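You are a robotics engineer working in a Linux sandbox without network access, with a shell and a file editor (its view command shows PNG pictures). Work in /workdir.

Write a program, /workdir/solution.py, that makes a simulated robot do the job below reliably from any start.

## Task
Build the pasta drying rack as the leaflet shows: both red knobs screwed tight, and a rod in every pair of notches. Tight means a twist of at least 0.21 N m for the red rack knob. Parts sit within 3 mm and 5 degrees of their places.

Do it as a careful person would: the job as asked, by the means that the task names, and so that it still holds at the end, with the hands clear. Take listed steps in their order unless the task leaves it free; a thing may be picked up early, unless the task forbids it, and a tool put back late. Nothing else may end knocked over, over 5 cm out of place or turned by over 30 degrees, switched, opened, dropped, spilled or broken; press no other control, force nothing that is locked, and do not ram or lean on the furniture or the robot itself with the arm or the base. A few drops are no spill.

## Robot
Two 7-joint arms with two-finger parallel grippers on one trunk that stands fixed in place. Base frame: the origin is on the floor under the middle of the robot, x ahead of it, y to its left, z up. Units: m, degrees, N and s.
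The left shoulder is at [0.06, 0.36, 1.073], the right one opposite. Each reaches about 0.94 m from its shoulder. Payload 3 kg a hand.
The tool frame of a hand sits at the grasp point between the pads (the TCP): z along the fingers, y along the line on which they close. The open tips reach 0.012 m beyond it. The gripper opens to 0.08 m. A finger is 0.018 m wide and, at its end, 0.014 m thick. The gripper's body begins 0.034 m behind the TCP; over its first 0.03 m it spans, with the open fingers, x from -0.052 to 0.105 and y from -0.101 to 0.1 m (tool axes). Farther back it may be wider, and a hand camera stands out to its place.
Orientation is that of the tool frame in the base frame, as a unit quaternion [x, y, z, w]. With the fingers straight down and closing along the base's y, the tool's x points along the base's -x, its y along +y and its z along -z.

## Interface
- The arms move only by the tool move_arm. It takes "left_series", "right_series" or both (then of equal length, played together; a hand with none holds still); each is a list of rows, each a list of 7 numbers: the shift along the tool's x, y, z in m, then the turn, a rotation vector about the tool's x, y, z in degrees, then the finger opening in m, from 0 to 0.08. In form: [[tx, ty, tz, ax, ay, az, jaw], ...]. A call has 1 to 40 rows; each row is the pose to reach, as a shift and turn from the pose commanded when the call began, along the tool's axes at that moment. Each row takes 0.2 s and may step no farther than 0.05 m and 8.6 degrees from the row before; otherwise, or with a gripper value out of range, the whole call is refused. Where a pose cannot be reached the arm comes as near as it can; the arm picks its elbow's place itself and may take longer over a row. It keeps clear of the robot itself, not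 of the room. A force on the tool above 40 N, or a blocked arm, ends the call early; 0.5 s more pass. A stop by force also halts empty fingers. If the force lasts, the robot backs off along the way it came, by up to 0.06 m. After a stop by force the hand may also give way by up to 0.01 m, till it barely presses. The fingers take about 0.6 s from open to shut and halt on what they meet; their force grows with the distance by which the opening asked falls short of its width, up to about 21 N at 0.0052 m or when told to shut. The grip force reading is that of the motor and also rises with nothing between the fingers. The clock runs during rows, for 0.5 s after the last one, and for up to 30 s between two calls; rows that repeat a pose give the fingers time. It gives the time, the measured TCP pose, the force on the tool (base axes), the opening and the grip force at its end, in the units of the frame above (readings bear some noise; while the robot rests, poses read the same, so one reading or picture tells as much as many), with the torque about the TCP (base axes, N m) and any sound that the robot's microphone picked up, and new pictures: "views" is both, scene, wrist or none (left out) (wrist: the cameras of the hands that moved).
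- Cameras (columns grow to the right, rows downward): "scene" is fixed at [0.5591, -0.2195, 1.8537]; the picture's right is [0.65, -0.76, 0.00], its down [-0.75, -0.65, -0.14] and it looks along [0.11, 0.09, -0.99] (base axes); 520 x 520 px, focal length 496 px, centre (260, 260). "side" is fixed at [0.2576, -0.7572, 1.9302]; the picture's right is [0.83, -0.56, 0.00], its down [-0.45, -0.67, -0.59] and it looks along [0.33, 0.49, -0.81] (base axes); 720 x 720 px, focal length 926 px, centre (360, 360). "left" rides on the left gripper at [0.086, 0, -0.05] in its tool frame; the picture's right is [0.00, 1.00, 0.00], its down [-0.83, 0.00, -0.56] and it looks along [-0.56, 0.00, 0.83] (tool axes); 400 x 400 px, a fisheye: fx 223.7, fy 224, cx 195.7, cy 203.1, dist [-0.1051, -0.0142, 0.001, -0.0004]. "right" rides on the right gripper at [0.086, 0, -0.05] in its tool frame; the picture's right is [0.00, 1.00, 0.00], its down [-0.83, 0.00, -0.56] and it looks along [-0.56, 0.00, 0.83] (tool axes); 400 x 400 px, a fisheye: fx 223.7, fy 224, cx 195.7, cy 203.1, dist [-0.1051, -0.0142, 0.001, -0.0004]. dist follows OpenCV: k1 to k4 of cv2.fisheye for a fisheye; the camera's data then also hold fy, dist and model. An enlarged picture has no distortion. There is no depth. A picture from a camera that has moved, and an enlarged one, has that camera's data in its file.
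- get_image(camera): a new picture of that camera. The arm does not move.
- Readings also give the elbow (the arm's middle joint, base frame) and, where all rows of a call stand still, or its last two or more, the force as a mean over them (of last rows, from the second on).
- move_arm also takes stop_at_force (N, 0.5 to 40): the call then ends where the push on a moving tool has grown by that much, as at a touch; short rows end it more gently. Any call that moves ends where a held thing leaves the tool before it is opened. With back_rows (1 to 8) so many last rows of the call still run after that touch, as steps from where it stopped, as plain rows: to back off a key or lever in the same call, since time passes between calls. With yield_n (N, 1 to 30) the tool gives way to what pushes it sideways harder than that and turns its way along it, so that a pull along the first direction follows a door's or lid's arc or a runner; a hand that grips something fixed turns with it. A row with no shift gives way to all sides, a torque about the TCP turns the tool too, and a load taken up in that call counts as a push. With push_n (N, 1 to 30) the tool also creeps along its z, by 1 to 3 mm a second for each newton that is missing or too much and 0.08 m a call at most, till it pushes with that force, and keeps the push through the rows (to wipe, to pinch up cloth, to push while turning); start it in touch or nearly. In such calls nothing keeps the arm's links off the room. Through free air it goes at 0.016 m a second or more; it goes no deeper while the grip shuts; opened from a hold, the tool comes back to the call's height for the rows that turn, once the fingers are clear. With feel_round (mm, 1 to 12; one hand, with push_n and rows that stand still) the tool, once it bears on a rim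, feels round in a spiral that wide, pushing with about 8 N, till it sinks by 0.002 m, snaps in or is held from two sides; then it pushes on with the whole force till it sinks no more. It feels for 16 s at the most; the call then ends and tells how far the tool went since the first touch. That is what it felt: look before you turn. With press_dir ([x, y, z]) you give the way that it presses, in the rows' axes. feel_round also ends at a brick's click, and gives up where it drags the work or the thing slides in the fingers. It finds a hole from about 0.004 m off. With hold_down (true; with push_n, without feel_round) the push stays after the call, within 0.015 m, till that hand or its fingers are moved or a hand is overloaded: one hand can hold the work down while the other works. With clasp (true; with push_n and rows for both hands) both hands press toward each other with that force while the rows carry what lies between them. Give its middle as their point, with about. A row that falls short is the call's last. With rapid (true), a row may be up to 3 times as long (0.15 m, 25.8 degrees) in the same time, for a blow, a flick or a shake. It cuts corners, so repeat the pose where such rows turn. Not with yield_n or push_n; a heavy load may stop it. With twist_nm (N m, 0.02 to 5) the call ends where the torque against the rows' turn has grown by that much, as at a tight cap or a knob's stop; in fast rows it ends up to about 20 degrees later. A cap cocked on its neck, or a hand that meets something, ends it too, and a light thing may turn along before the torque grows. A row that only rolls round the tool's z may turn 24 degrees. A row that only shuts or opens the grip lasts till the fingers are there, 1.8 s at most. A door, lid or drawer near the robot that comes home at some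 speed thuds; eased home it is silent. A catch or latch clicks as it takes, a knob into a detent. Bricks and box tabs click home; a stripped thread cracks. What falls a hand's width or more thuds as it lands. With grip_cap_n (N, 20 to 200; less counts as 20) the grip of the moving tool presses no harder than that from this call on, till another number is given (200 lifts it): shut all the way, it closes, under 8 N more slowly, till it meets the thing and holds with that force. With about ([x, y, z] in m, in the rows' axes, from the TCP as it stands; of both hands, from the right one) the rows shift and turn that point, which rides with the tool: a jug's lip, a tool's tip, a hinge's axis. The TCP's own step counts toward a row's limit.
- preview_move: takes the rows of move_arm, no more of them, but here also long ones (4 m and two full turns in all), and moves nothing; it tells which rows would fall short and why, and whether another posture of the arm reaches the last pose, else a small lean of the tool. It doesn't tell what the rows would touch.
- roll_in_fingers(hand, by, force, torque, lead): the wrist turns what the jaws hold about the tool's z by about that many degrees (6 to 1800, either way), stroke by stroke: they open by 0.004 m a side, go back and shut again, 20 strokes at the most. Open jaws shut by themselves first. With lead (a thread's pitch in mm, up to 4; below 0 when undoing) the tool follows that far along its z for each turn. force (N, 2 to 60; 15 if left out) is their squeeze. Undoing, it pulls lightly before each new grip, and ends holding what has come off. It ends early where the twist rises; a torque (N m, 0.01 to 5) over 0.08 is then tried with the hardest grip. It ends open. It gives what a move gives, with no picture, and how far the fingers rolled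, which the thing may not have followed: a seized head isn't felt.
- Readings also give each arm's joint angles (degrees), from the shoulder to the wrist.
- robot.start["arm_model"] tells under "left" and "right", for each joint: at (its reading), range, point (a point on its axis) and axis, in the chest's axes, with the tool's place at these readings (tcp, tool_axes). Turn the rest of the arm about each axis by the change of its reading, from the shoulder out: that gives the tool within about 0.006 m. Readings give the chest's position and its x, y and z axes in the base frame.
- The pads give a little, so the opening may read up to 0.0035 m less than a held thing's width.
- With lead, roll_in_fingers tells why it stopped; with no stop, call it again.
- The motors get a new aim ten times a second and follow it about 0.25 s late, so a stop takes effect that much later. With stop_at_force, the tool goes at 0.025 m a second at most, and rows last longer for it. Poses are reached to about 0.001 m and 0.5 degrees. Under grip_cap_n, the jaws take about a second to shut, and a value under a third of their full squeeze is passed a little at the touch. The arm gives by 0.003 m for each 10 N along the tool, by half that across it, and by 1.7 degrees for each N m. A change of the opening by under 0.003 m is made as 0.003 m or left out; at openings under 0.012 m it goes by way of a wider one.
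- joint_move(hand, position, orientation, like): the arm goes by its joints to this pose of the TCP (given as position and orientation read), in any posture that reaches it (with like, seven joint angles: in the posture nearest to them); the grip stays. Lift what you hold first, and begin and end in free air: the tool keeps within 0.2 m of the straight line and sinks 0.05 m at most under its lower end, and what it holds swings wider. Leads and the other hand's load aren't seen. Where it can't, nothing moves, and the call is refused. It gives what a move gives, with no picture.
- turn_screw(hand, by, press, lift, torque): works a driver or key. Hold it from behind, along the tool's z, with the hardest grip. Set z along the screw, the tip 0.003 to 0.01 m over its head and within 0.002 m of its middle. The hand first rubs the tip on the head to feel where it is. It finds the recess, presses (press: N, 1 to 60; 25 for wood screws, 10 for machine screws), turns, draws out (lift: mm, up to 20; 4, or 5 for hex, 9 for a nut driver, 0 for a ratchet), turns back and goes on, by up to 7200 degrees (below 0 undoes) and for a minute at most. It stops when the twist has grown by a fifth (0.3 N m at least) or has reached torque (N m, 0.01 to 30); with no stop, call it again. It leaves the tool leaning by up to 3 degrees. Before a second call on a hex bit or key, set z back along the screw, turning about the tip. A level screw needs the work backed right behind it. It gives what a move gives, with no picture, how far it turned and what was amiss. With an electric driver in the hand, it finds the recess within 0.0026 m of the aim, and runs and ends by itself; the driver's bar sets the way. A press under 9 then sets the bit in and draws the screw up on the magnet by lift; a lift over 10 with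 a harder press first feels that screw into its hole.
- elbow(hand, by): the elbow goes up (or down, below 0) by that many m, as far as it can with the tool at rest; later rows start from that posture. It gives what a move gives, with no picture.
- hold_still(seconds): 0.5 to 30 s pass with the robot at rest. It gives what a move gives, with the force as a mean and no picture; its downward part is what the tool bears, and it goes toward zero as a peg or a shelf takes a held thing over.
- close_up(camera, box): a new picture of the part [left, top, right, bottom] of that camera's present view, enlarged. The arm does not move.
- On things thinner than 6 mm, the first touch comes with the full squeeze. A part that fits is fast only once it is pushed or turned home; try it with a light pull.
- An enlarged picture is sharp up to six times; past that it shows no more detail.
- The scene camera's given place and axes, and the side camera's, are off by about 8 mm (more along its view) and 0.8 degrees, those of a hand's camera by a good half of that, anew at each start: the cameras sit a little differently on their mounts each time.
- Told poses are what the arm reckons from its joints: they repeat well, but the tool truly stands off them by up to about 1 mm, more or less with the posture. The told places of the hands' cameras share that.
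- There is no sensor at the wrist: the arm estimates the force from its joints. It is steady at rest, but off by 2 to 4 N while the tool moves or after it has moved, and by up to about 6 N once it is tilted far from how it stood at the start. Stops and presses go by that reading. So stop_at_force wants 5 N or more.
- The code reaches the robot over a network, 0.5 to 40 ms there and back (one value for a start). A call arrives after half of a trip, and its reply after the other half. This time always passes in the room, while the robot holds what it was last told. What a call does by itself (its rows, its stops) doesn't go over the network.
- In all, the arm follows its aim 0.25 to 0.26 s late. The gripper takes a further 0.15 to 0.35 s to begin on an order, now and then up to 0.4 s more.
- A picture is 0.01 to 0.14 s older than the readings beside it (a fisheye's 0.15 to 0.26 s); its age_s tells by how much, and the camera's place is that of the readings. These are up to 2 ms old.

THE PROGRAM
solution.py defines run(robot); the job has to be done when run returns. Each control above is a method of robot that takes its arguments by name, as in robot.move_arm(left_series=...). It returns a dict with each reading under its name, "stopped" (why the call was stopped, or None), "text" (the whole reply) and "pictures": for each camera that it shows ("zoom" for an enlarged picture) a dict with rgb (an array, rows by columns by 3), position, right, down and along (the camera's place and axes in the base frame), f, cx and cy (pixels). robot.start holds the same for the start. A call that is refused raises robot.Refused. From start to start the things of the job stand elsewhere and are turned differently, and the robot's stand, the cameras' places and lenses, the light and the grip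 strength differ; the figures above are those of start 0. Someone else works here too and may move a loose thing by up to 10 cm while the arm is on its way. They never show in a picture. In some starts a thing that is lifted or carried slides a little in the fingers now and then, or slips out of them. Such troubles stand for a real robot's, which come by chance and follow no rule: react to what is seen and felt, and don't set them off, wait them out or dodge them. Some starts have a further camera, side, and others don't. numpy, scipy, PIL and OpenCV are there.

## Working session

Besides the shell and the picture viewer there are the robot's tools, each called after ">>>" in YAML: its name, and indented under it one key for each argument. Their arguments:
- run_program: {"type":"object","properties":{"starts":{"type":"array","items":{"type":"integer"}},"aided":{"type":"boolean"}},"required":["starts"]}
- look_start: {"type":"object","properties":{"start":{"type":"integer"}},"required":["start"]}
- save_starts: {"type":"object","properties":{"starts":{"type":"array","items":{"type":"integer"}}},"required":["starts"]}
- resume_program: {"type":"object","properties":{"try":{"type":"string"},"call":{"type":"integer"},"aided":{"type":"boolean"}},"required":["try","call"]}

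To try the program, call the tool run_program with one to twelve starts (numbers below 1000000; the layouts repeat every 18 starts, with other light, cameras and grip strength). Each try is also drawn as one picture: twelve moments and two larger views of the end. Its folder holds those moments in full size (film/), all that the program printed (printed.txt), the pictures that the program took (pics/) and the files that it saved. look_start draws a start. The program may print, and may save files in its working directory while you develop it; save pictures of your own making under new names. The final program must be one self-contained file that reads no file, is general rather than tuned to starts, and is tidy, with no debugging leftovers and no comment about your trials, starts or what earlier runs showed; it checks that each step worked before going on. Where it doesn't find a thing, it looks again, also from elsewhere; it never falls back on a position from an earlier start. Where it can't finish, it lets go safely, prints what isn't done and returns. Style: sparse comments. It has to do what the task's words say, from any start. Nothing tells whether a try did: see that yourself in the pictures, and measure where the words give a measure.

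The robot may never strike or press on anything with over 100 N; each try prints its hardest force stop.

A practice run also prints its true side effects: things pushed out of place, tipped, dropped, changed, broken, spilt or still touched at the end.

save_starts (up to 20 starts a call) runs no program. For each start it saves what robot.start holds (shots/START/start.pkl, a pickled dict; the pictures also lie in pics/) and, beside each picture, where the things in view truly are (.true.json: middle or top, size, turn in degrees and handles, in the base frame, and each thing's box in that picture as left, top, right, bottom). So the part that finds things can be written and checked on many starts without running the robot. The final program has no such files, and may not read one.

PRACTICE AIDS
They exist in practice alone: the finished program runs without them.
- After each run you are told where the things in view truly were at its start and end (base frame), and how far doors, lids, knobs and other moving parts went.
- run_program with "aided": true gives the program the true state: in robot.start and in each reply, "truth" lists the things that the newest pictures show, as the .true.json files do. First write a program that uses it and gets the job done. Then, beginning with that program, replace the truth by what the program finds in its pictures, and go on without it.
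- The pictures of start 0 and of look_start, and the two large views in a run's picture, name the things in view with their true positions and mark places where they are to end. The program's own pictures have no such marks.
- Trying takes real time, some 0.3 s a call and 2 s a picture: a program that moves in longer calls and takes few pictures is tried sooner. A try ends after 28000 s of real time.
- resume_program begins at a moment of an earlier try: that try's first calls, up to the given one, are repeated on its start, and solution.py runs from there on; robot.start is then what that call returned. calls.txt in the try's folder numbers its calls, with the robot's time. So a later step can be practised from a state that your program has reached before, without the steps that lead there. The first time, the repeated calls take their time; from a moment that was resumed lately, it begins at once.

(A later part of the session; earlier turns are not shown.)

```bash
cd /workdir && cat src/f_look.py && cat src/b_see.py
```

```text
# ---------------------------------------------------------------- keeping track of the parts

SWEEP_X, SWEEP_Z = 0.73, 1.13
SWEEP_Y = {"right": (-0.55, -0.35, -0.15), "left": (0.02, 0.22, 0.42, 0.62)}
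KNOB_CONE_TILT = 66.4
LYING = (0.0035, 0.0035, 0.0007, 0.5, 0.5, 2.5)
LEANING = (0.005, 0.005, 0.008, 4, 4, 3)
SURE = {UPRIGHT: 0.6, RAIL: 0.64, KNOB: 0.8, ROD: 0.72}


def attitudes(shape, yaw):
    """The ways in which a part can lie."""
    if shape is KNOB:
        return [turn(), turn(x=180)] + [turn(z=spin) @ turn(y=90) for spin in range(0, 360, 30)] + [
            turn(z=spin) @ turn(y=KNOB_CONE_TILT) for spin in range(0, 360, 30)]
    if shape is RAIL:
        return [turn(z=yaw) @ turn(x=roll) for roll in (0, 90, -90, 180)]
    return [turn(z=yaw + spin) @ turn(y=90) for spin in ((0,) if shape is ROD else (0, 180))]


def clashes(part, others):
    """Whether a part would lie inside one of the others."""
    core = apply(part.pose, part.shape.middle + np.outer(np.linspace(-0.4, 0.4, 25), np.where(
        part.shape.high - part.shape.low > 0.1, part.shape.high - part.shape.low, 0)))
    return any((other.distance(core) < 0).mean() > 0.2 for other in others)


class Lookout(Bench):
    def __init__(self, robot):
        super().__init__(robot)
        self.calibrated, self.phantoms, self.rails, self.clutter = False, [], None, 0.0

    def sweep(self):
        """Wide views of the whole table from above, as (arm, view); each sweep looks from other points."""
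        views = []
        for arm in self.right, self.left:
            arm.opening = 0.08
            for y in SWEEP_Y[arm.side]:
                eye = (SWEEP_X, y, SWEEP_Z) + min(1, self.doubt) * RANDOM.uniform((-0.03, -0.04, 0), (0.03, 0.04, 0.02))
                self.travel(arm, arm.vantage(eye, 0, arm.bearing(eye) - 172 * arm.sign, -34))
                arm.rest()
                views.append((arm, arm.look()))
        return views

    def find_slab(self, survey, shape, known=None, screens=(), rise=0.0005):
        if known:
            seen, backed = best_fit([known], survey.views, (0.002, 0.002, rise, 0, 0, 1), screens=screens)
            if backed > 0.6:
                return seen
        z, (length, width, _) = survey.table - shape.low[2], shape.high - shape.low
        slides = np.vstack([np.zeros(3), ring(0.022, 0, 4)]) if shape is BOARD else np.zeros((1, 3))
        changes = [flat(*slide, spin) for spin in ((0,) if shape is BASE else (0, 90)) for slide in slides]
        others = [other for other in self.slabs if shape is not BASE and other.shape is not shape]
        groups = [[known]] if known else []
        groups += [[Part(shape, flat(x, y, z, yaw) @ change) for change in changes]
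                   for x, y, yaw in survey.bars(shape.colour, z, length, width, 4)
                   if all(other.range_of(x, y) > 0.05 for other in others)][:3]
        spread = 0.006, 0.006, rise, 0, 0, 3
        fits = [best_fit(group, survey.views, spread, screens=screens, enough=0.8) for group in groups]
        slab, backed = max(fits, key=lambda found: found[1] * (0.5 + survey.likeness(found[0])), default=(None, 0))
        if backed < 0.35:
            raise Setback(f"the {shape.name} was not found")
        return Part(shape, slab.pose @ turn(z=180)) if known and slab.pose[:3, 0] @ known.pose[:3, 0] < 0 else slab

    def views_round_base(self, arm):
        middle, views = self.base.pose[:3, 3], []
        for yaw, lean in (-180, -36), (-90, 0), (0, 10):
            tool = arm.vantage(middle, 0.36, arm.bearing(middle) + arm.sign * yaw, lean)
            tool[2, 3] = max(tool[2, 3], middle[2] + 0.24)
            self.travel(arm, arm.drawn_in(tool))
            arm.rest()
            views.append(arm.look(self.base.corners, 12))
        return views

    def calibrate(self, arm, views, sweep, rise):
        """Finds how the hand's camera truly sits."""
        mount, pose, worst = solve_mount(self.base, views, [view for one, view in sweep if one is arm], arm.mount, rise)
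        if worst > 0.002:
            raise Setback("the views of the base do not agree")
        arm.mount, self.base, self.table = mount, Part(BASE, pose), pose[2, 3] + BASE.low[2]

    def feel_height(self):
        """Touches the base's top, and corrects all heights by what is felt."""
        spots = [apply(self.base.pose, (x, y, 0.012)) for x in (-0.05, 0, 0.05) for y in (-0.03, 0.03)]
        things = self.things(self.base)
        options = [(self.strain(arm, hand_pose(spot, yaw), 0.012, things), arm, hand_pose(spot, yaw))
                   for arm in self.arms for spot in spots for yaw in range(0, 360, 45)]
        strain, arm, tool = min(options, key=lambda option: option[0])
        if strain == np.inf:
            return
        arm.opening = 0.012
        self.travel(arm, shift(z=0.02) @ tool)
        arm.move(shift(z=0.008) @ tool)
        touched = arm.move(shift(z=-0.008) @ tool, step=0.002, stop_at_force=6)
        error = arm.tool[2, 3] - tool[2, 3]
        arm.move(shift(z=0.04) @ tool)
        if not touched or abs(error) > 0.007:
            raise Setback("the base is not where it was seen")
        self.table += error
        for thing in self.slabs + self.loose:
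            thing.put(shift(z=error) @ thing.pose)

    def review(self):
        """Looks over the whole table and finds every part anew."""
        hints, sweep = self.loose, self.sweep()
        views, sights = [view for _, view in sweep], {}
        if not self.calibrated:
            self.base = self.find_slab(Survey(views, table_height(views) - 0.01), BASE, rise=0.012)
            for arm in self.right, self.left:
                sights[arm] = self.views_round_base(arm)
                self.calibrate(arm, sights[arm], sweep, 0.01)
            for arm, view in sweep:
                view.camera = view.tool @ arm.mount
        survey = Survey(views, self.table)
        self.base = self.find_slab(survey, BASE, self.base, self.rack)
        self.tray = self.find_slab(survey, TRAY, self.tray, hints)
        self.board = self.find_slab(survey, BOARD, self.board, hints)
        self.brink = survey.brink(self.slabs)
        if self.calibrated:
            view, strays = self.inspect_rack()
            survey, hints = Survey([*views, view], self.table, self.clutter), hints + strays
        self.loose = []
        unclear = self.find_parts(survey.without(self.rack), hints, LYING)
        self.ground = survey.without(self.rack).ground(self.things(), self.brink)
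        if not self.calibrated:
            self.clutter = survey.without(self.things()).patches()
            self.feel_height()
            for arm in self.arms:
                self.calibrate(arm, sights[arm], sweep, 0)
            self.calibrated = True
        for number in range(4):
            for part in unclear:
                self.examine(part)
            unclear = self.find_parts(survey.without(self.rack + self.loose), hints, LEANING) if number < 3 else []

    def missing(self, shape):
        return sum(place.shape is shape for place in PLACES) - sum(thing.shape is shape for thing in self.things())

    def ways_to_lie(self, shape, x, y, yaw, floor, *without):
        flats = [resting(shape, attitude, x, y, floor) for attitude in attitudes(shape, yaw)]
        leaning = [self.laid(part, *without) for part in flats]
        return flats + [one for one, part in zip(leaning, flats) if apart(one.pose, part.pose) > 0.002]

    def guesses(self, shape, survey, thorough):
        """Groups of poses in which a part of this shape may be, the likeliest group first."""
        if shape is UPRIGHT:
            for flip, (x, y) in itertools.product((0, 180), BOARD_HOLES):
                yield [Part(shape, self.board.pose @ turn(z=flip) @ shift(x, y, 0.0075))]
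            holes = [self.board.pose @ shift(x, y) for x, y in BOARD_HOLES]
            holes += [place.on(self.base).pose for place in PLACES[:2] if place not in self.filled]
            for hole in holes:
                yield [Part(shape, hole @ turn(*lean) @ shift(z=0.009)) for lean in ring(10, 0, 8)]
            for x, y, _ in survey.posts(4):
                yield [resting(shape, turn(z=yaw), x, y, self.floor(x, y)) for yaw in (0, 30, 60)]
        if shape is ROD and not thorough:
            for x in GROOVE_X:
                yield [Part(shape, self.tray.pose @ shift(x, 0, GROOVE_Z) @ turn(x=90))]
        length, width, height = {UPRIGHT: (0.17, 0.022, 0.025), RAIL: (0.244, 0.026, 0.028),
                                 KNOB: (0.024, 0.024, 0.025), ROD: (0.233, 0.01, 0.02)}[shape]
        spots = survey.bars(shape.colour, self.table + height, length, width, self.missing(shape) + 15)
        upon = [spot for spot in spots if shape in (UPRIGHT, ROD) and self.base.range_of(*spot[:2]) < 0]
        for x, y, yaw in [spot for spot in spots if spot not in upon][:self.missing(shape) + 5] + upon[:2]:
            floor = self.floor(x, y) + (0.0085 if shape is ROD and self.floor(x, y) == self.tray.pose[2, 3] else 0)
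            group = self.ways_to_lie(shape, x, y, yaw, floor)
            yield (group if thorough else group[:len(attitudes(shape, yaw))])[::3 if shape is KNOB else 1]
        if shape in (UPRIGHT, ROD) and thorough:
            spots = survey.bars("raised wood", self.base.pose[2, 3] + 0.7 * width, length, width, 12)
            for x, y, yaw in [spot for spot in spots if self.base.range_of(*spot[:2]) < 0.1][:3]:
                yield self.ways_to_lie(shape, x, y, yaw, self.floor(x, y))
        if shape is ROD and thorough and self.filled:
            z = self.base.pose[2, 3] + RAIL_SEAT_Z + RAIL_Z
            for x, y, yaw in survey.bars(shape.colour, z + 0.005, length, width, 8):
                if self.base.range_of(x, y) < 0.06:
                    yield self.ways_to_lie(shape, x, y, yaw, z - 0.006)

    def find_parts(self, survey, hints, spread):
        """Adds the missing parts that the wide views bear out; gives those that need a closer look."""
        return [part for shape in (UPRIGHT, ROD, RAIL, KNOB) if self.missing(shape)
                for part in self.find(shape, survey, [hint for hint in hints if hint.shape is shape], spread)]

    def find(self, shape, survey, hints, spread):
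        found, thorough = [], spread is LEANING
        for group in itertools.chain([[hint] for hint in hints], self.guesses(shape, survey, thorough)):
            if sum(worth > 0.65 for worth, _ in found) >= self.missing(shape):
                break
            leaning = 5 < group[0].tilt < 45
            part, backed = best_fit(group, survey.views, LEANING if leaning else spread, screens=self.screens(group[0]))
            plain = shape is ROD and backed > 0.68 and self.stored(part)
            worth = backed * (1 if plain else min(1, 0.3 + survey.likeness(part)))
            worth *= 0.6 if read_plan(self.brink, part.middle[None])[0] < 0.02 else 1
            rivals = [one for one in found if clashes(part, [one[1]])]
            least = 0 if thorough and worth > 0.5 else 0.25 if thorough else 0.35 if part.standing else 0.48
            worth *= 0.7 ** sum(other.shape is shape and clashes(part, [other]) for other in self.phantoms)
            if worth > least and not clashes(part, self.things()) and all(worth > other for other, _ in rivals):
                found = [one for one in found if one not in rivals] + [(worth, part)]
        found = sorted(found, key=lambda one: -one[0])[:self.missing(shape)]
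        for _, part in found:
            self.loose.append(part)
            if shape is UPRIGHT and self.stored(part):
                flipped = apply(inverse(self.board.pose), part.middle)[1] * BOARD_HOLES[0][1] < 0
                self.board.put(self.board.pose @ turn(z=180 * flipped))
        return [part for worth, part in found if worth < (0.68 if shape is UPRIGHT else 0.55) or thorough
                or not self.stored(part)]

    def stored(self, part):
        """Whether this is an upright that stands in the board, or a rod that lies straight on the tray."""
        if part.shape is ROD:
            ends = apply(shift(z=-GROOVE_Z) @ inverse(self.tray.pose) @ part.pose, [(0, 0, -0.1), (0, 0, 0.1)])
            straight = abs(ends[0, 0] - ends[1, 0]) < 0.006
            return straight and (np.abs(np.abs(ends) - (0, 0.1, 0)) < (0.115, 0.012, 0.003)).all()
        return part.shape is UPRIGHT and part.tilt < 4 and self.board.distance(part.corners).min() < -0.004

    def view_of(self, part, distance, leans=(0, -17, -34), arm=None, earlier=()):
        arm = arm or self.arms_for(part)[0]
        arm.opening = 0.08
        self.travel(arm, self.viewpoint(arm, part, distance, leans, earlier))
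        arm.rest()
        return arm.look(part.corners, 18)

    def sure(self, shape):
        """The backing that a close view gives to a part that truly is there."""
        return SURE[shape] - 0.03 * min(self.doubt, 3)

    def identify(self, part, views):
        """The way of lying that close views bear out best, and its backing."""
        shape, screens, seen = part.shape, self.screens(part), part
        if part.standing:
            return best_fit([part], views, (0.0035, 0.0035, 0.001, 1.5, 1.5, 2.5), screens=screens)
        spread = (0.002, 0.002, 0.0007, 2, 2, 10) if shape is KNOB else (0.004, 0.004, 0.004, 6, 3, 2)
        for _ in range(2):
            (x, y, _), yaw = seen.middle, heading(level(seen)[:3, 0])
            guesses = slid(seen) + self.ways_to_lie(shape, x, y, yaw, self.floor(x, y), part)
            seen, backed = best_fit(guesses, views, spread, None if shape is KNOB else level, screens, enough=0.9)
        if shape is KNOB and backed < self.sure(KNOB) and len(views) > 1:
            leaning = [shift(*seen.middle) @ turn(z=spin) @ turn(y=tilt) @ shift(*-KNOB.middle)
                       for tilt in (30, 60, 120, 150) for spin in range(0, 360, 45)]
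            guesses = [seen] + [Part(KNOB, pose) for pose in leaning]
            return best_fit(guesses, views, (0.003, 0.003, 0.005, 15, 15, 15), screens=screens, enough=0.88)
        return seen, backed

    def examine(self, part):
        """Looks at a loose part from two sides to tell how it lies; forgets it if it is not there."""
        views, knob = [], part.shape is KNOB
        distance, leans = (0.18, (0, -17)) if knob else (0.27, (-17, 0, -34))
        for _ in range(2):
            try:
                views.append(self.view_of(part, distance, leans, earlier=views))
            except OutOfSight:
                return self.forget(part)
            if knob and len(views) == 1:
                part.put(shift(*red_middle(views[0], part.middle) - part.middle) @ part.pose)
            seen, backed = self.identify(part, views)
            part.put(seen.pose)
            if backed < 0.42 or knob and backed > 0.9:
                break
        if backed < self.sure(part.shape) or clashes(part, self.things(part)):
            self.forget(part)

    def forget(self, part):
        self.loose.remove(part)
        self.phantoms.append(part)

    def confirm(self, arm, part):
        """A last look, from where the hand stands, at a part that it is about to touch."""
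        arm.rest()
        points = apply(part.pose, part.shape.cover)
        ranges = np.linalg.norm(points - arm.tool[:3, 3], axis=1)
        view = arm.look(points[ranges < ranges.min() + (0.05 if part.shape is RAIL else 0.15)], 16)
        seen, backed = best_fit([part], [view], LYING, screens=self.screens(part))
        if backed < self.sure(part.shape) or apart(seen.pose, part.pose) > 0.009:
            self.phantoms.append(part)
            raise Setback(f"the {part.shape.name} is not where it was")
        return seen

    def measure_base(self, arm):
        """Finds the base after a tow, in which it lags behind the hand."""
        view = self.view_of(self.base, 0.36, (-34, -17), arm)
        guesses = [Part(BASE, self.base.pose @ turn(z=lag)) for lag in (0, 5, -5)]
        seen, backed = best_fit(guesses, [view], (0.01, 0.01, 0, 0, 0, 5), screens=self.rack + self.loose, enough=0.8)
        if backed < 0.55:
            raise Setback("the base is not where it was expected")
        self.base = seen

    def rack_view(self, arm):
        """A view of the whole rack from above; it also tells where the base is."""
        top = Part(BASE, self.base.pose @ shift(z=RAIL_SEAT_Z + 0.03))
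        arm.opening = 0.08
        self.travel(arm, self.viewpoint(arm, top, 0.27, (-34,)))
        arm.rest()
        view = arm.look()
        seen, backed = fit(self.base, [view], (0.003, 0.003, 0, 0, 0, 1.5), screens=self.rack)
        if backed < 0.45:
            raise Setback("the base is not where it was")
        self.base = seen
        return view

    def sight(self, place, views, spread=(0.002, 0.0015, 0.0005, 1.5, 0.3, 2), least=0.55):
        """The part at a place as the views show it, or None; rods on one side may make the rack lean."""
        leans = (0, 1.2, -1.2, 2.4, -2.4) if any(one.shape is ROD for one in self.filled) else (0,)
        guesses, foot = [place.on(self.base, lean) for lean in leans], self.base.pose @ shift(x=place.offset[0, 3])
        seen, backed = best_fit(guesses, views, spread, foot, self.screens(guesses[0]), enough=0.86)
        return seen if backed > least else None

    def notches(self, place):
        """The pose of a rod that lies in this place's notches, as the rails were last seen."""
        one, other = (apply(rail.pose, (place.offset[1, 3], 0, ROD_Z)) for rail in self.rails)
        return flat(*(one + other) / 2, heading(other - one)) @ turn(y=90)

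    def in_notches(self, place, views):
        ideal = Part(ROD, self.notches(place))
        seen, backed = best_fit([ideal], views, (0.002, 0.002, 0.0005, 0.3, 0.3, 1), screens=self.screens(ideal))
        ends = apply(inverse(level(ideal)) @ level(seen), [(-HOLE_X, 0, 0), (HOLE_X, 0, 0)])
        return backed > 0.58 and np.abs(ends[:, 1]).max() < 0.0025 and abs(ends[:, 0].mean()) < 0.003

    def inspect_rack(self):
        """Finds out which places are filled; gives the view from above and the parts that are only near a place."""
        views = [self.rack_view(self.left)]
        views.append(self.view_of(Part(BASE, self.base.pose @ shift(z=0.1)), 0.36, (0, -17), self.left))
        seated, strays = {}, []
        for place in PLACES:
            shape, self.rails = place.shape, [seen for one, seen in seated.items() if one.shape is RAIL]
            if shape is KNOB and place.beside(RAIL) not in seated or shape is ROD and len(self.rails) < 2:
                continue
            if shape is ROD and self.in_notches(place, views):
                seated[place] = None
                continue
            least = 0.62 if shape is KNOB else 0.4 if shape is UPRIGHT and place in self.filled else 0.55
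            seen = self.sight(place, views, (0.003, 0.003, 0.005, 1.5, 1.5, 2), least)
            error = seen and seen.middle - place.on(self.base).middle
            highest = 0.016 if shape is KNOB else 0.009 if place in self.filled else 0.004
            if seen and shape is not ROD and np.abs(error[:2]).max() < 0.01 and error[2] < highest:
                # A rail may hide the upright that bears it.
                seated[place.beside(UPRIGHT)], seated[place] = None, seen
            elif seen:
                strays.append(seen)
        self.filled, self.rails = list(seated), None
        return views[0], strays


# ---------------------------------------------------------------- measuring in pictures

class View:
    """An enlarged picture from a hand's camera, with the hand's state when it was taken."""

    def __init__(self, picture, tool, mount, screens):
        self.rgb, self.f = picture["rgb"], picture["f"]
        self.centre = np.array([picture["cx"], picture["cy"]]) - 0.5
        self.tool, self.camera, self.screens = tool, tool @ mount, screens
        self.blurred = {}

    @property
    def eye(self):
        return self.camera[:3, 3]

    def posed(self, tool, mount, screens=()):
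        """The same picture, taken to be from another pose."""
        view = copy.copy(self)
        view.tool, view.camera, view.screens = tool, tool @ mount, screens
        return view

    def project(self, points):
        seen = apply(inverse(self.camera), points)
        return seen[..., :2] / seen[..., 2:].clip(1e-4) * self.f + self.centre

    def shows(self, points, screens=()):
        spots = self.project(points)
        shown = ((spots > 2) & (spots < np.array(self.rgb.shape[1::-1]) - 3)).all(axis=1)
        for screen in [*self.screens, *screens]:
            if shown.any():
                shown[shown] = ~screen.hides(self.eye, points[shown])
        return shown

    def colours(self, points, blur=0.7):
        """Logarithmic colours at an array of points of shape (rows, columns, 3)."""
        level = max(0, round(np.log2(blur / 0.7) * 2))
        if level not in self.blurred:
            self.blurred[level] = np.log(cv2.GaussianBlur(np.float32(self.rgb), (0, 0), 0.7 * 2 ** (level / 2)) + 12)
        spots = np.float32(self.project(points)).clip(-9, 9999)
        return cv2.remap(self.blurred[level], spots[..., 0], spots[..., 1], cv2.INTER_LINEAR,
                         borderMode=cv2.BORDER_REPLICATE)


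class Edges:
    """How strongly the pictures change across a part's edges, up to reach to either side."""

    def __init__(self, part, views, reach, screens):
        self.offsets = np.linspace(-reach, reach, 41)
        found = [self.scan(part, view, number, screens) for number, view in enumerate(views)]
        found = [rows for rows in found if rows]
        if not found:
            raise Setback(f"the {part.shape.name} is not in view")
        self.points, self.ways, self.across, self.marks, self.pixel, self.view, self.strength = map(
            np.concatenate, zip(*found))

    def scan(self, part, view, number, screens):
        points, ways, marks = part.shape.edges(apply(inverse(part.pose), view.eye), 6 / view.f)
        points, ways = apply(part.pose, points), ways @ part.pose[:3, :3].T
        shown = view.shows(points, [part, *screens])
        if shown.sum() < 4:
            return None
        points, ways, marks = points[shown], ways[shown], marks[shown]
        across = unit(np.cross(ways, points - view.eye))
        along = unit(np.cross(points - view.eye, across))
        pixel = (points - view.eye) @ view.camera[:3, 2] / view.f
        half = np.maximum(pixel, self.offsets[1] - self.offsets[0])[:, None, None]
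        line = points[:, None] + self.offsets[:, None] * across[:, None]
        blur = 0.7 * np.median(half[:, 0, 0] / pixel)
        change = sum(side * view.colours(line + half * (side * across + slide * along)[:, None], blur)
                     for side in (-1, 1) for slide in (-1.5, 0, 1.5)) / 3
        return points, ways, across, marks, pixel, np.full(len(points), number), np.linalg.norm(change, axis=2)

    def slopes(self, frame):
        """How far each point moves across its edge for a small twist in frame."""
        points, across = apply(inverse(frame), self.points), self.across @ frame[:3, :3]
        return np.c_[across, np.radians(np.cross(points, across))]

    def peaks(self):
        """The offset of the likeliest edge at each point, and how clear that edge is (0 to 1)."""
        before, here, after = self.strength[:, :-2], self.strength[:, 1:-1], self.strength[:, 2:]
        nearness = np.exp(-1.5 * (self.offsets[1:-1] / self.offsets[-1]) ** 2)
        worth = np.where((here >= before) & (here > after), here * nearness, 0)
        pick = np.arange(len(worth)), worth.argmax(axis=1)
        bend = (before[pick] - 2 * here[pick] + after[pick]).clip(max=-1e-9)
        between = (0.5 * (before[pick] - after[pick]) / bend).clip(-0.5, 0.5)
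        clear = np.where(worth[pick] > 0, here[pick] ** 2 / (here[pick] ** 2 + 0.06 ** 2), 0)
        return self.offsets[1:-1][pick[1]] + between * (self.offsets[1] - self.offsets[0]), clear


def search_step(edges, slopes, spread, moved):
    """The twist that brings most edge points onto strong changes, by repeated random draws."""
    reach, count = edges.offsets[-1], len(edges.offsets)
    worth = np.float32(edges.strength / (edges.strength + 0.15))
    worth = cv2.GaussianBlur(worth, (5, 1), 0.8) - worth.mean(axis=1, keepdims=True)
    worth[:, [0, -1]] = 0
    rows = np.arange(len(worth))[::max(1, len(worth) // 400)]
    scaled = slopes[rows] * spread
    cover = np.linalg.inv(np.eye(6) + scaled.T @ scaled / len(rows) / (reach / 3.5) ** 2)
    mean = np.zeros(6)
    for draws in (3000, 600, 400, 300):
        tries = np.vstack([mean, mean + RANDOM.standard_normal((draws, 6)) @ np.linalg.cholesky(cover).T])
        index = np.rint((tries @ scaled.T / reach + 1) * (count - 1) / 2).clip(0, count - 1).astype(int)
        score = worth[rows, index].mean(axis=1) - 0.002 * ((tries + moved / spread) ** 2).sum(axis=1)
        best = tries[np.argsort(-score)[:12]]
        mean, cover = best[0], 0.3 * np.cov(best.T) + 0.06 * cover
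    return mean * spread


def settle_step(edges, slopes, spread, moved):
    offsets, clear = edges.peaks()
    noise = np.hypot(0.00015, 0.5 * edges.pixel)
    step = np.zeros(6)
    for _ in range(6):
        weights = clear / (1 + ((offsets - slopes @ step) / noise) ** 2) / (3 * noise) ** 2
        step = np.linalg.solve(slopes.T @ (slopes * weights[:, None]) + np.diag(spread ** -2),
                               slopes.T @ (weights * offsets) - moved / spread ** 2)
    return step


def fit(part, views, spread, frame=None, screens=()):
    """The part as the views show it, and the share of its edges that they bear out.

    spread tells how far it may be off: three shifts and three turns in frame, by default
    the base's axes at the part's middle.
    """
    frame = shift(*part.middle) if frame is None else frame
    spread, moved = np.maximum(spread, [1e-5] * 3 + [1e-3] * 3), np.zeros(6)
    edges = Edges(part, views, 0.001, screens)
    fine = max(0.0007, 2.5 * np.median(edges.pixel))
    reach = 3 * np.percentile(np.linalg.norm(edges.slopes(frame) * spread, axis=1), 85)
    stages = [(search_step, reach / 2.5 ** i) for i in range(5) if reach / 2.5 ** i > fine]
    placed = part
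    for step, width in stages + [(settle_step, 1.4 * fine), (settle_step, fine), (settle_step, fine)]:
        edges = Edges(placed, views, width, screens)
        moved = moved + step(edges, edges.slopes(shift(*frame[:3, :3] @ moved[:3]) @ frame), spread, moved)
        placed = Part(part.shape, frame @ twist(moved) @ inverse(frame) @ part.pose)
    return placed, backing(placed, views, screens)


def backing(part, views, screens=()):
    """The share of a part's edges that the views bear out; a bar's ends have to be borne out too."""
    edges = Edges(part, views, 0.001, screens)
    edges = Edges(part, views, max(0.001, 3 * np.median(edges.pixel)), screens)
    offsets, clear = edges.peaks()
    hits = clear * (np.abs(offsets) < np.maximum(0.0004, edges.pixel))
    if part.shape.ends and edges.marks.sum() > 12:
        return min(hits.mean(), hits[edges.marks].mean() + 0.2)
    return hits.mean()


def best_fit(guesses, views, spread, frame=None, screens=(), enough=1.0):
    """The fit that is borne out best, out of those from several guesses; frame may be a function of the guess."""
    fits = []
    for guess in guesses:
        try:
            fits.append(fit(guess, views, spread, frame(guess) if callable(frame) else frame, screens))
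        except Setback:
            fits.append((guess, 0.0))
        if fits[-1][1] >= enough:
            break
    return max(fits, key=lambda found: found[1])


def slid(part):
    """The part, and for a rod or upright the same shifted along its length."""
    slides = (0, 0.012, -0.012, 0.024, -0.024) if part.shape.ends else (0,)
    return [Part(part.shape, part.pose @ shift(z=slide)) for slide in slides]


def sight_planes(part, view, spread):
    """Points on a part's edges, in its frame, and the planes of sight that hold them, in the camera's frame."""
    part, _ = fit(part, [view], spread)
    edges = Edges(part, [view], 0.0012, ())
    offsets, clear = edges.peaks()
    planes = unit(np.cross(edges.ways, edges.points + offsets[:, None] * edges.across - view.eye))
    return apply(inverse(part.pose), edges.points[clear > 0.5]), planes[clear > 0.5] @ view.camera[:3, :3]


def solve_mount(base, views, pad_views, mount, rise):
    """The camera's true pose on its hand, from views of the base out of several directions and of the open pads.

    Also gives the base's pose, whose height may be off by rise, and how badly the worst view agrees.
    """
    def placed(change):
        change = change * (0.004, 0.004, 0.004, 0.4, 0.4, 0.4, 0.01, 0.01, rise, 2)
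        return mount @ twist(change[:6]), base.pose @ flat(*change[6:])

    def misses(change):
        camera, pose = placed(change)
        frames = [inverse(view.tool @ camera) @ pose for view in views] + [inverse(camera)] * len(pad_views)
        return [(apply(frame, points) * planes).sum(axis=1) for frame, (points, planes) in zip(frames, sights)]

    change = np.zeros(10)
    for number, spread in enumerate([0.007, 0.003, 0.001]):
        camera, pose = placed(change)
        sights = [sight_planes(Part(BASE, pose), view.posed(view.tool, camera, view.screens),
                               [spread] * 3 + [0.3, 0.3, 200 * spread]) for view in views]
        sights += [sight_planes(Part(PADS, shift()), view.posed(shift(), camera), [0.6 * spread] * 3 + [0.4] * 3)
                   for view in pad_views if number]
        for softness in 0.003, 0.0003:
            change = least_squares(lambda c: np.r_[np.arctan(np.concatenate(misses(c)) / softness), c], change).x
    return *placed(change), max(np.median(np.abs(miss)) if len(miss) else np.inf for miss in misses(change))
```

```bash
cd /workdir && cat src/g_job.py
```

```text
# ---------------------------------------------------------------- the job

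TAPS = sorted(itertools.product(range(-3, 4), range(-2, 3)), key=lambda tap: tap[0] ** 2 + 1.8 * tap[1] ** 2)
WIDTHS = {UPRIGHT: (0.018, 0.026), RAIL: (0.009, 0.029), KNOB: (0.018, 0.031), ROD: (0.005, 0.012)}
SLIDING = (0.004, 0.0007, 0.004, 0.7, 4, 0.7)
STEADY = (0.001, 0.0005, 0.001, 0.5, 1, 0.5)
PITCH, KNOB_GRIP_Z = 0.001, 0.0185
FIRM, TIGHT = 0.25, 0.35


class Job(Lookout):
    def __init__(self, robot):
        super().__init__(robot)
        self.tight, self.true, self.tows = set(), set(), 0

    def clamp(self, arm, part, hold):
        """Looks once more and grips the part; gives its pose in the tool's frame."""
        shape = part.shape
        arm.opening = OPENING[shape]
        self.travel(arm, hold @ shift(z=-HOVER))
        seen, grasp = self.confirm(arm, part), inverse(hold) @ squared(part).pose
        if shape is KNOB:
            hold = shift(*(seen.middle - part.middle) * (1, 1, 0)) @ hold
        else:
            hold = squared(seen).pose @ inverse(grasp)
        part.put(seen.pose)
        arm.settle(hold @ shift(z=-0.028), 0.02)
        if arm.move(hold, step=0.005, stop_at_force=10):
            self.snags.append(hold)
            raise Setback(f"the fingers met something beside the {shape.name}")
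        if not WIDTHS[shape][0] < arm.grip(0) < WIDTHS[shape][1]:
            raise Setback(f"the fingers missed the {shape.name}")
        return grasp

    def take(self, arm, part, hold):
        arm.grasp, arm.load = self.clamp(arm, part, hold), part.shape
        self.loose.remove(part)
        arm.move(shift(z=0.035) @ arm.tool, step=0.01)

    def check_load(self, arm, views, spread):
        """Measures how the load sits in the fingers."""
        swings = (0, 2.5, -2.5, 5, -5) if arm.load is UPRIGHT else (0,)
        guesses = [Part(arm.load, arm.tool @ turn(y=swing) @ arm.grasp) for swing in swings]
        guesses = slid(arm.carried) if spread is SLIDING else guesses
        held, backed = best_fit(guesses, views, spread, arm.tool, enough=0.79)
        if backed < self.sure(arm.load) - 0.06:
            raise Setback(f"the {arm.load.name} has slipped")
        arm.grasp = inverse(arm.tool) @ held.pose

    def check_target(self, arm, part, views, spread, frame=None):
        """Measures, in the same views as the load, the part that is to take it."""
        seen, backed = fit(part, views, spread, frame, [arm.carried, *self.screens(part)])
        if backed < 0.5:
            raise Setback(f"the {part.shape.name} is not where it was")
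        return seen

    def carry(self, arm, pose):
        """Takes the load to a pose and looks whether it has slid on the way."""
        for _ in range(2):
            self.travel(arm, pose @ inverse(arm.grasp))
            arm.rest()
            view = arm.look_at_load()
            self.check_load(arm, [view], SLIDING)
            if np.linalg.norm(arm.carried.corners - apply(pose, arm.load.corners), axis=1).max() < 0.005:
                break
        return view

    def withdraw(self, arm, opening):
        arm.grip(opening)
        arm.move(arm.tool @ shift(z=-0.02), arm.drawn_in(arm.tool @ shift(z=-HOVER)), step=0.012)

    def release(self, arm):
        part, arm.load = arm.carried, None
        self.loose.append(part)
        self.withdraw(arm, OPENING[part.shape])
        return part

    def insert(self, arm, goal, entry, pitch):
        """Lowers the load into goal; where it meets the rim, entry above goal, it taps round about."""
        frame = turn(z=heading((goal @ inverse(arm.grasp))[:3, 0]))
        for tap in TAPS:
            aim = shift(*apply(frame, (*tap, 0)) * pitch) @ goal
            arm.bring(shift(z=entry + 0.003) @ aim)
            arm.lower(0.009, 6)
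            if arm.carried.pose[2, 3] < goal[2, 3] + entry - 0.003:
                arm.lower(arm.carried.pose[2, 3] - goal[2, 3] + 0.004, 6 if arm.load is KNOB else 10)
                if arm.carried.pose[2, 3] < goal[2, 3] + 0.0025:
                    return
            arm.move(shift(z=goal[2, 3] + entry + 0.003 - arm.carried.pose[2, 3]) @ arm.tool, step=0.005)
        raise Setback(f"the {arm.load.name} does not go home")

    def set_upright(self, arm, place, goal):
        self.carry(arm, shift(z=0.04) @ goal)
        arm.bring(shift(z=0.026) @ goal)
        arm.rest()
        views = [arm.look(arm.carried.corners),
                 arm.look(apply(goal, block((-0.012, -0.012, -0.008), (0.012, 0.012, 0.035))))]
        self.check_load(arm, views, STEADY)
        base = self.check_target(arm, self.base, views, (0.002, 0.002, 0, 0, 0, 0.4))
        self.insert(arm, base.pose @ inverse(self.base.pose) @ goal, -FOOT_Z, 0.0008)
        self.loose.remove(self.release(arm))

    def set_rail(self, arm, place, goal):
        upright = place.beside(UPRIGHT).on(self.base)
        aside = goal[:3, 1] * np.sign(goal[:3, 1] @ (arm.shoulder - goal[:3, 3]))
        views = [self.carry(arm, shift(*0.035 * aside + 0.042 * UP) @ goal)]
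        views += [arm.look(apply(arm.carried.pose, block((-0.03, -0.013, 0), (0.03, 0.013, RAIL_Z)))),
                  arm.look(apply(upright.pose, block((-0.015, -0.015, 0.13), (0.015, 0.015, STUD_Z))))]
        self.check_load(arm, views[:2], STEADY)
        seen = self.check_target(arm, upright, views[::2], (0.001, 0.001, 0.0002, 0.7, 0.7, 2), upright.pose)
        twisted = heading((inverse(upright.pose) @ seen.pose)[:3, 0])
        aim = flat(*apply(seen.pose, (0, 0, TENON_Z))[:2], goal[2, 3], heading(goal[:3, 0]) + twisted)
        arm.bring(shift(z=0.038) @ aim)
        self.insert(arm, aim, TENON_Z - RAIL_SEAT_Z, 0.0008)
        pivot = arm.carried.pose[:3, 3]
        arm.move(shift(*pivot) @ turn(z=-twisted) @ shift(*-pivot) @ arm.tool, angle=2)
        self.loose.remove(self.release(arm))

    def find_stud(self, arm, place, view):
        upright = place.beside(UPRIGHT).on(self.base)
        rail = place.beside(RAIL).on(self.base)
        rail = self.check_target(arm, rail, [view], (0.002, 0.002, 0.0002, 0.3, 0.3, 3))
        upright = Part(UPRIGHT, rail.pose @ turn(z=-90) @ shift(z=-RAIL_SEAT_Z))
        seen, _ = fit(upright, [view], (0.0006, 0.0006, 0, 0, 0, 3), screens=[arm.carried, rail])
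        return apply(seen.pose, (0, 0, STUD_Z))

    def set_knob(self, arm, place, goal):
        self.carry(arm, shift(z=0.032) @ goal)
        view = arm.look(np.vstack([arm.carried.corners, apply(goal, ring(0.02, 0))]))
        self.check_load(arm, [view], STEADY)
        stud, idle = self.find_stud(arm, place, view), [arm.twist]
        self.insert(arm, flat(*stud - 0.006 * UP, heading(goal[:3, 0])), 0.006, 0.0015)
        arm.load = None
        self.filled.append(place)
        self.screw(arm, place, np.r_[stud[:2], goal[2, 3] + KNOB_GRIP_Z], idle)

    def turn_knob(self, arm, axis, angle, step, press=0.0, **options):
        """Turns the hand clockwise about a vertical axis, following the thread."""
        back = inverse(arm.tool)
        rows = [shift(*axis - (press + PITCH * turned / 360) * UP) @ turn(z=-turned) @ shift(*-axis) @ arm.tool
                for turned in np.linspace(0, angle, int(np.ceil(angle / step)) + 1)[1:]]
        return arm.play([untwist(back @ row) for row in rows], **options)

    def regrip_knob(self, arm, axis):
        """Opens the fingers, winds the wrist back and grips again; gives the twists read with empty fingers."""
        arm.grip(0.038)
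        back = arm.winding(arm.tool) - 140
        arm.play([(0, 0, 0, 0, 0, angle) for angle in np.linspace(0, back, int(abs(back) // 22) + 2)[1:]])
        idle = [arm.twist]
        arm.move(hand_pose(axis, arm.mid_yaw(axis) + 140))
        idle.append(arm.twist)
        if not WIDTHS[KNOB][0] < arm.grip(0) < WIDTHS[KNOB][1]:
            raise Setback("the fingers missed the knob")
        return idle

    def screw(self, arm, place, axis, idle):
        """Turns the gripped knob down stroke by stroke, and then in small steps until it is tight."""
        turned, twists = 0, []
        while turned < 3600:
            before = arm.winding(arm.tool)
            met = self.turn_knob(arm, axis, min(275, before + 125), 7, 0.001 if turned < 400 else 0.0003, twist_nm=0.25)
            idle += [] if met else [arm.twist]
            for step in range(9 if met else 0):
                self.turn_knob(arm, axis, 2.5, 2.5)
                arm.rest()
                twists.append(arm.twist - np.median(idle))
                if sum(twist > FIRM for twist in twists) >= 5 or step and min(twists[-2:]) > TIGHT:
                    arm.grip(0.038)
                    arm.move(shift(z=0.05) @ arm.tool, step=0.012)
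                    return self.check_knob(arm, place)
                if step and max(twists[-2:]) < 0.12:
                    break
            turned += max(60, before - arm.winding(arm.tool))
            if arm.winding(arm.tool) < -100 or met and max(twists[-2:]) > 0.12:
                idle += self.regrip_knob(arm, axis)
        raise Setback("the knob does not get tight")

    def check_knob(self, arm, place):
        """A knob that is tight has to sit down on its rail."""
        arm.rest()
        knob = place.on(self.base)
        view = arm.look(np.vstack([knob.corners, apply(knob.pose, ring(0.04, 0))]))
        rail = self.sight(place.beside(RAIL), [view], (0.003, 0.003, 0.0002, 0.3, 0.3, 4))
        if not rail:
            raise Setback("the rail is not where it was")
        knob = Part(KNOB, rail.pose @ shift(z=RAIL_Z))
        seen, backed = fit(knob, [view], (0.0004, 0.0004, 0.003, 0, 0, 0))
        if backed < 0.5 or seen.pose[2, 3] > knob.pose[2, 3] + 0.002:
            raise Setback("the knob does not sit on its rail")
        self.tight.add(place)

    def tighten(self, place):
        """Goes on with a knob that is already on its stud."""
        knob = place.on(self.base)
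        arm = self.arms_for(knob)[0]
        arm.opening = 0.038
        self.travel(arm, hand_pose(knob.middle + 0.06 * UP, arm.mid_yaw(knob.middle) + 60))
        arm.rest()
        view = arm.look(np.vstack([knob.corners, apply(knob.pose, ring(0.04, 0.01))]))
        seen, backed = fit(Part(KNOB, shift(z=0.003) @ knob.pose), [view], (0.001, 0.001, 0.004, 0, 0, 0))
        if backed < 0.5:
            raise Setback("the knob is not on its stud")
        axis = np.r_[seen.pose[:2, 3], knob.pose[2, 3] + KNOB_GRIP_Z]
        if arm.move(hand_pose(axis, arm.mid_yaw(axis) + 60), step=0.005, stop_at_force=8):
            raise Setback("the fingers met something beside the knob")
        self.screw(arm, place, axis, self.regrip_knob(arm, axis))

    def square(self, place):
        """Turns a rail, which the tightening has twisted along, back across the base."""
        rail = place.on(self.base)
        things = [thing for thing in self.things() if apart(thing.pose, rail.pose) > 0.001]
        options = [(self.strain(arm, hold, OPENING[RAIL], things, rail) + effort, arm, hold) for arm in self.arms
                   for along, effort in [(-0.069, 0), (0.069, 0), (-0.043, 0.5), (0.043, 0.5)] for spin in (0, 180)
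                   for hold in [rail.pose @ hand_pose((along, 0, RAIL_Z), spin)]]
        strain, arm, hold = min(options, key=lambda option: option[0])
        grasp, aim = inverse(rail.pose) @ hold, 0.0
        for number in range(5):
            seen = self.sight(place, [self.rack_view(arm)], (0.002, 0.002, 0.0005, 0.5, 0.5, 4))
            if not seen:
                raise Setback("the rail is not where it was")
            error = wrap(heading(seen.pose[:3, 0]) - heading(place.on(self.base).pose[:3, 0]), 180)
            if abs(error) < 0.5 + 0.2 * number or strain == np.inf or number == 4:
                break
            aim = np.clip(aim - error, -3, 3) if number else 0.0
            arm.opening = OPENING[RAIL]
            self.travel(arm, shift(z=0.04) @ seen.pose @ grasp)
            if arm.move(seen.pose @ grasp, step=0.005, stop_at_force=8):
                raise Setback("the fingers met something beside the rail")
            arm.grip(0)
            arm.move(seen.pose @ turn(z=aim - error) @ grasp, step=0.002, angle=1.5, stop_at_force=12)
            arm.grip(OPENING[RAIL])
            arm.move(shift(z=0.04) @ arm.tool, step=0.012)
        self.true.add(place)

    def measure_rails(self, arm):
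        view = self.rack_view(arm)
        self.rails = [self.sight(place, [view]) for place in PLACES if place.shape is RAIL]
        if not all(self.rails):
            raise Setback("a rail is not where it was")
        return view

    def set_rod(self, arm, place, goal):
        goal = self.notches(place) @ inverse(place.on(self.base).pose) @ goal
        view = self.carry(arm, shift(z=0.03) @ goal)
        rail = min(self.rails, key=lambda one: np.linalg.norm(one.middle - view.eye))
        notch = apply(rail.pose, (place.offset[1, 3], 0, ROD_Z))
        views = [view, arm.look(notch + block((-0.025, -0.025, -0.01), (0.025, 0.025, 0.03)))]
        self.check_load(arm, views, STEADY)
        seen = self.check_target(arm, rail, views, (0.0015, 0.0015, 0.001, 0.3, 0.3, 0.3), shift(*notch))
        goal = shift(*apply(seen.pose, (place.offset[1, 3], 0, ROD_Z)) - notch) @ goal
        arm.bring(shift(z=0.012) @ goal)
        arm.lower(0.012, 6)
        rod = self.release(arm)
        if not self.in_notches(place, [self.measure_rails(arm)]):
            raise Setback("a rod missed its notches")
        self.loose.remove(rod)

    def mount(self, place):
        """Fills a place with the handiest loose part; tells whether there was one."""
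        parts = [part for part in self.loose if part.shape is place.shape]
        for part in sorted(parts, key=lambda one: (self.stored(one), -round(one.middle[2] / 0.03), one.middle[0])):
            plan = self.plan_mounting(part, place)
            if plan:
                arm, hold, goal = plan
                if place.shape is ROD and not self.rails:
                    self.measure_rails(arm)
                self.take(arm, part, hold)
                {UPRIGHT: self.set_upright, RAIL: self.set_rail, KNOB: self.set_knob, ROD: self.set_rod}[part.shape](
                    arm, place, goal)
                if place not in self.filled:
                    self.filled.append(place)
                return True
        return False

    def put_down(self, arm, pose):
        self.travel(arm, shift(z=0.035) @ pose @ inverse(arm.grasp))
        arm.rest()
        with contextlib.suppress(Setback):
            self.check_load(arm, [arm.look_at_load()], SLIDING)
            arm.bring(shift(z=0.02) @ pose)
        lowest = min(arm.carried.lowest, arm.body(arm.tool, OPENING[arm.load])[:, 2].min() - 0.0015)
        arm.lower(lowest - self.table, 6)
        part = self.release(arm)
        part.put(resting(part.shape, evened(part.pose) @ part.pose, *part.middle[:2], self.table).pose)
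        return part

    def set_aside(self, part):
        """Takes a part to a bare spot, turning a knob over on the way; tells whether there was a way to."""
        self.awkward.append(part.pose)
        plan = None if part.standing else self.plan_set_down(part)
        if plan:
            arm, hold, pose = plan
            self.take(arm, part, hold)
            part = self.put_down(arm, pose)
            self.follow(part)
        return bool(plan)

    def follow(self, part):
        """Sees how a part has come to lie."""
        self.examine(part)
        if part not in self.loose:
            raise Setback(f"the {part.shape.name} is not where it was expected")

    def slide(self, part):
        """Slides a part with the fingertips on its top; tells whether there was a useful way to."""
        plan = self.plan_slide(part)
        if not plan:
            return False
        arm, tool, step = plan
        arm.opening = 0.036
        self.travel(arm, arm.drawn_in(shift(z=0.04) @ tool @ shift(z=-0.03)))
        seen = self.confirm(arm, part)
        arm.grip(0)
        arm.move(shift(*seen.middle - part.middle + 0.006 * UP) @ tool)
        if not arm.lower(0.012, 6):
            raise Setback(f"the fingers missed the {part.shape.name}")
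        arm.move(*[arm.tool] * 4, shift(*step) @ arm.tool, step=0.003, push_n=7, press_dir=(-tool[2, :3]).tolist())
        arm.move(shift(z=0.04) @ arm.tool, step=0.01)
        part.put(shift(*step) @ seen.pose)
        self.follow(part)
        return True

    def tip(self, rail):
        """Tips a rail over toward its foot; tells whether there was room to."""
        plan = self.plan_tip(rail, self.things(rail))
        if not plan:
            return False
        arm, poses, fallen = plan
        arm.opening = 0.016
        self.travel(arm, shift(z=HOVER) @ poses[0])
        change = shift(*(self.confirm(arm, rail).middle - rail.middle) * (1, 1, 0))
        poses = [change @ pose for pose in poses]
        arm.move(shift(z=0.03) @ poses[0])
        if arm.move(poses[0], step=0.005, stop_at_force=8) or arm.move(*poses[1:], stop_at_force=12):
            raise Setback("the rail does not tip")
        arm.move(shift(z=0.05) @ arm.tool)
        rail.put(change @ fallen)
        self.follow(rail)
        return True

    def roll(self, rail):
        """Rolls an upturned rail onto its side; tells whether there was a way to."""
        plan = self.plan_roll(rail)
        if plan:
            arm, hold, pose = plan
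            self.take(arm, rail, hold)
            self.carry(arm, shift(z=0.03) @ pose)
            arm.bring(shift(z=0.002) @ pose)
            arm.load = None
            arm.grip(0.065)
            arm.move(shift(z=0.05) @ arm.tool, step=0.012)
            x, y = pose[:2, 3] - 0.01 * unit(pose[:2, 2])
            self.loose.append(resting(RAIL, turn(z=heading(pose[:3, 0])), x, y, self.table))
            self.follow(self.loose[-1])
        return bool(plan)

    def right_up(self, part):
        """Takes a step toward getting a rail or knob the right way up; tells whether there was one."""
        steps = [] if part.shape is KNOB else [self.tip if part.tilt < 135 else self.roll, self.slide]
        return any(step(part) for step in [*steps, self.set_aside])

    def tow(self):
        """Moves the base, by an upright that stands in it, to where it is handy; tells whether there was a way to."""
        plan = self.plan_tow()
        if plan:
            arm, upright, hold, steps = plan
            self.tows, self.rails = self.tows + 1, None
            self.clamp(arm, upright, hold)
            link = inverse(self.base.pose) @ arm.tool
            arm.move(*[step @ link for step in steps], step=0.004, angle=2, stop_at_force=28)
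            towed = arm.tool @ inverse(link)
            self.base = Part(BASE, flat(*towed[:2, 3], self.base.pose[2, 3], heading(towed[:3, 0])))
            self.withdraw(arm, OPENING[UPRIGHT])
            self.measure_base(arm)
        return bool(plan)

    def crowded(self, part):
        """Whether the rack will be in the way of the hand that takes this part."""
        things = self.things(part) + [place.on(self.base) for place in PLACES[:6] if place not in self.filled]
        return self.ease(part, things) > self.ease(part, self.things(part)) + 2.5

    def advance(self):
        """Does the next step; tells whether there was one."""
        if any(self.right_up(part) for part in self.loose if part.shape in (RAIL, KNOB) and part.tilt > 40):
            return True
        unhandy = self.tows < 6 and TowPlanner(self).lacking
        if unhandy and (self.tow() if self.filled else self.fill(self.order(UPRIGHT)[-1])):
            return True
        for part in self.loose:
            if part.shape in (RAIL, KNOB) and len(self.filled) < 2 and self.crowded(part) and self.set_aside(part):
                return True
        for place in self.filled:
            if place.shape is KNOB and place not in self.tight:
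                self.tighten(place)
                return True
        for shape in UPRIGHT, RAIL, KNOB, ROD:
            askew = [place for place in self.filled if place.shape is RAIL and place not in self.true]
            if shape is ROD and askew:
                self.square(askew[0])
                return True
            for place in self.order(shape):
                return self.fill(place)
        return False

    def order(self, shape):
        """The empty places for a shape, the farthest first; the rods go on from the end at which they began."""
        shoulder, begun = self.usual(shape).shoulder, round(sum(place.offset[1, 3] for place in self.filled), 3)
        away = np.sign(begun or self.base.pose[:3, 1] @ (self.base.middle - shoulder))
        empty = {place: (away * place.offset[1, 3], np.linalg.norm(place.on(self.base).middle - shoulder))
                 for place in PLACES if place.shape is shape and place not in self.filled}
        return sorted(empty, key=empty.get, reverse=True)

    def fill(self, place):
        """Fills a place, or else makes a part ready for it."""
        shape = place.shape
        parts = [part for part in self.loose if part.shape is shape]
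        if (self.mount(place) or any(map(self.set_aside, itertools.chain(self.blockers(parts), parts)))
                or any(map(self.slide, parts))):
            return True
        if self.missing(shape):
            raise Setback(f"one {shape.name} was not found")
        knobs = [part for part in self.loose if part.shape is KNOB and part not in parts]
        if knobs and self.doubt:
            self.set_aside(knobs[RANDOM.integers(len(knobs))])
        raise Setback(f"no {shape.name} can be taken")

    def let_go(self):
        """Frees both hands, setting down what they carry."""
        for arm in self.arms:
            if arm.load and arm.gap < WIDTHS[arm.load][0]:
                arm.load = None
            if arm.load:
                arm.move(arm.drawn_in(shift(z=0.035) @ arm.tool), step=0.01)
                held, things = arm.carried, self.things() + [place.on(self.base) for place in PLACES]
                spots = self.free_spots(arm, held, things)
                for _, pose in self.set_downs(arm, held, arm.grasp, spots, things, {}):
                    if self.strain(arm, pose @ inverse(arm.grasp), OPENING[arm.load], things) < np.inf:
                        self.put_down(arm, pose)
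                        break
            elif arm.tool[2, 3] < arm.home[2, 3] - 0.05:
                arm.grip(min(0.08, max(0.015, arm.gap + 0.01 * (arm.opening == 0))))
                arm.move(arm.drawn_in(arm.tool @ shift(z=-0.04)), step=0.01)

    def park(self):
        for arm in self.arms:
            self.travel(arm, arm.home)

    def undone(self):
        empty = [place.shape.name for place in PLACES if place not in self.filled]
        report = [f"{empty.count(name)} x {name} not in place" for name in dict.fromkeys(empty)]
        return report + ["a knob is not tight" for place in set(self.filled) - self.tight if place.shape is KNOB]

    def build(self):
        for arm in self.arms:
            arm.move(arm.drawn_in(shift(z=max(0, arm.home[2, 3] - arm.tool[2, 3])) @ arm.tool))
        for _ in range(20):
            try:
                self.let_go()
                self.review()
                for _ in range(60):
                    if not self.advance():
                        self.inspect_rack()
                        if not self.undone():
                            return
            except Setback as setback:
                print(f"setback: {setback}")
                self.doubt, self.rails = self.doubt + 0.3, None
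                self.tight &= set(self.filled)


def run(robot):
    job = Job(robot)
    job.build()
    for step in job.let_go, job.park:
        try:
            step()
        except Setback as setback:
            print(f"setback: {setback}")
    print("not done: " + "; ".join(job.undone()) if job.undone() else "the rack is built")
```

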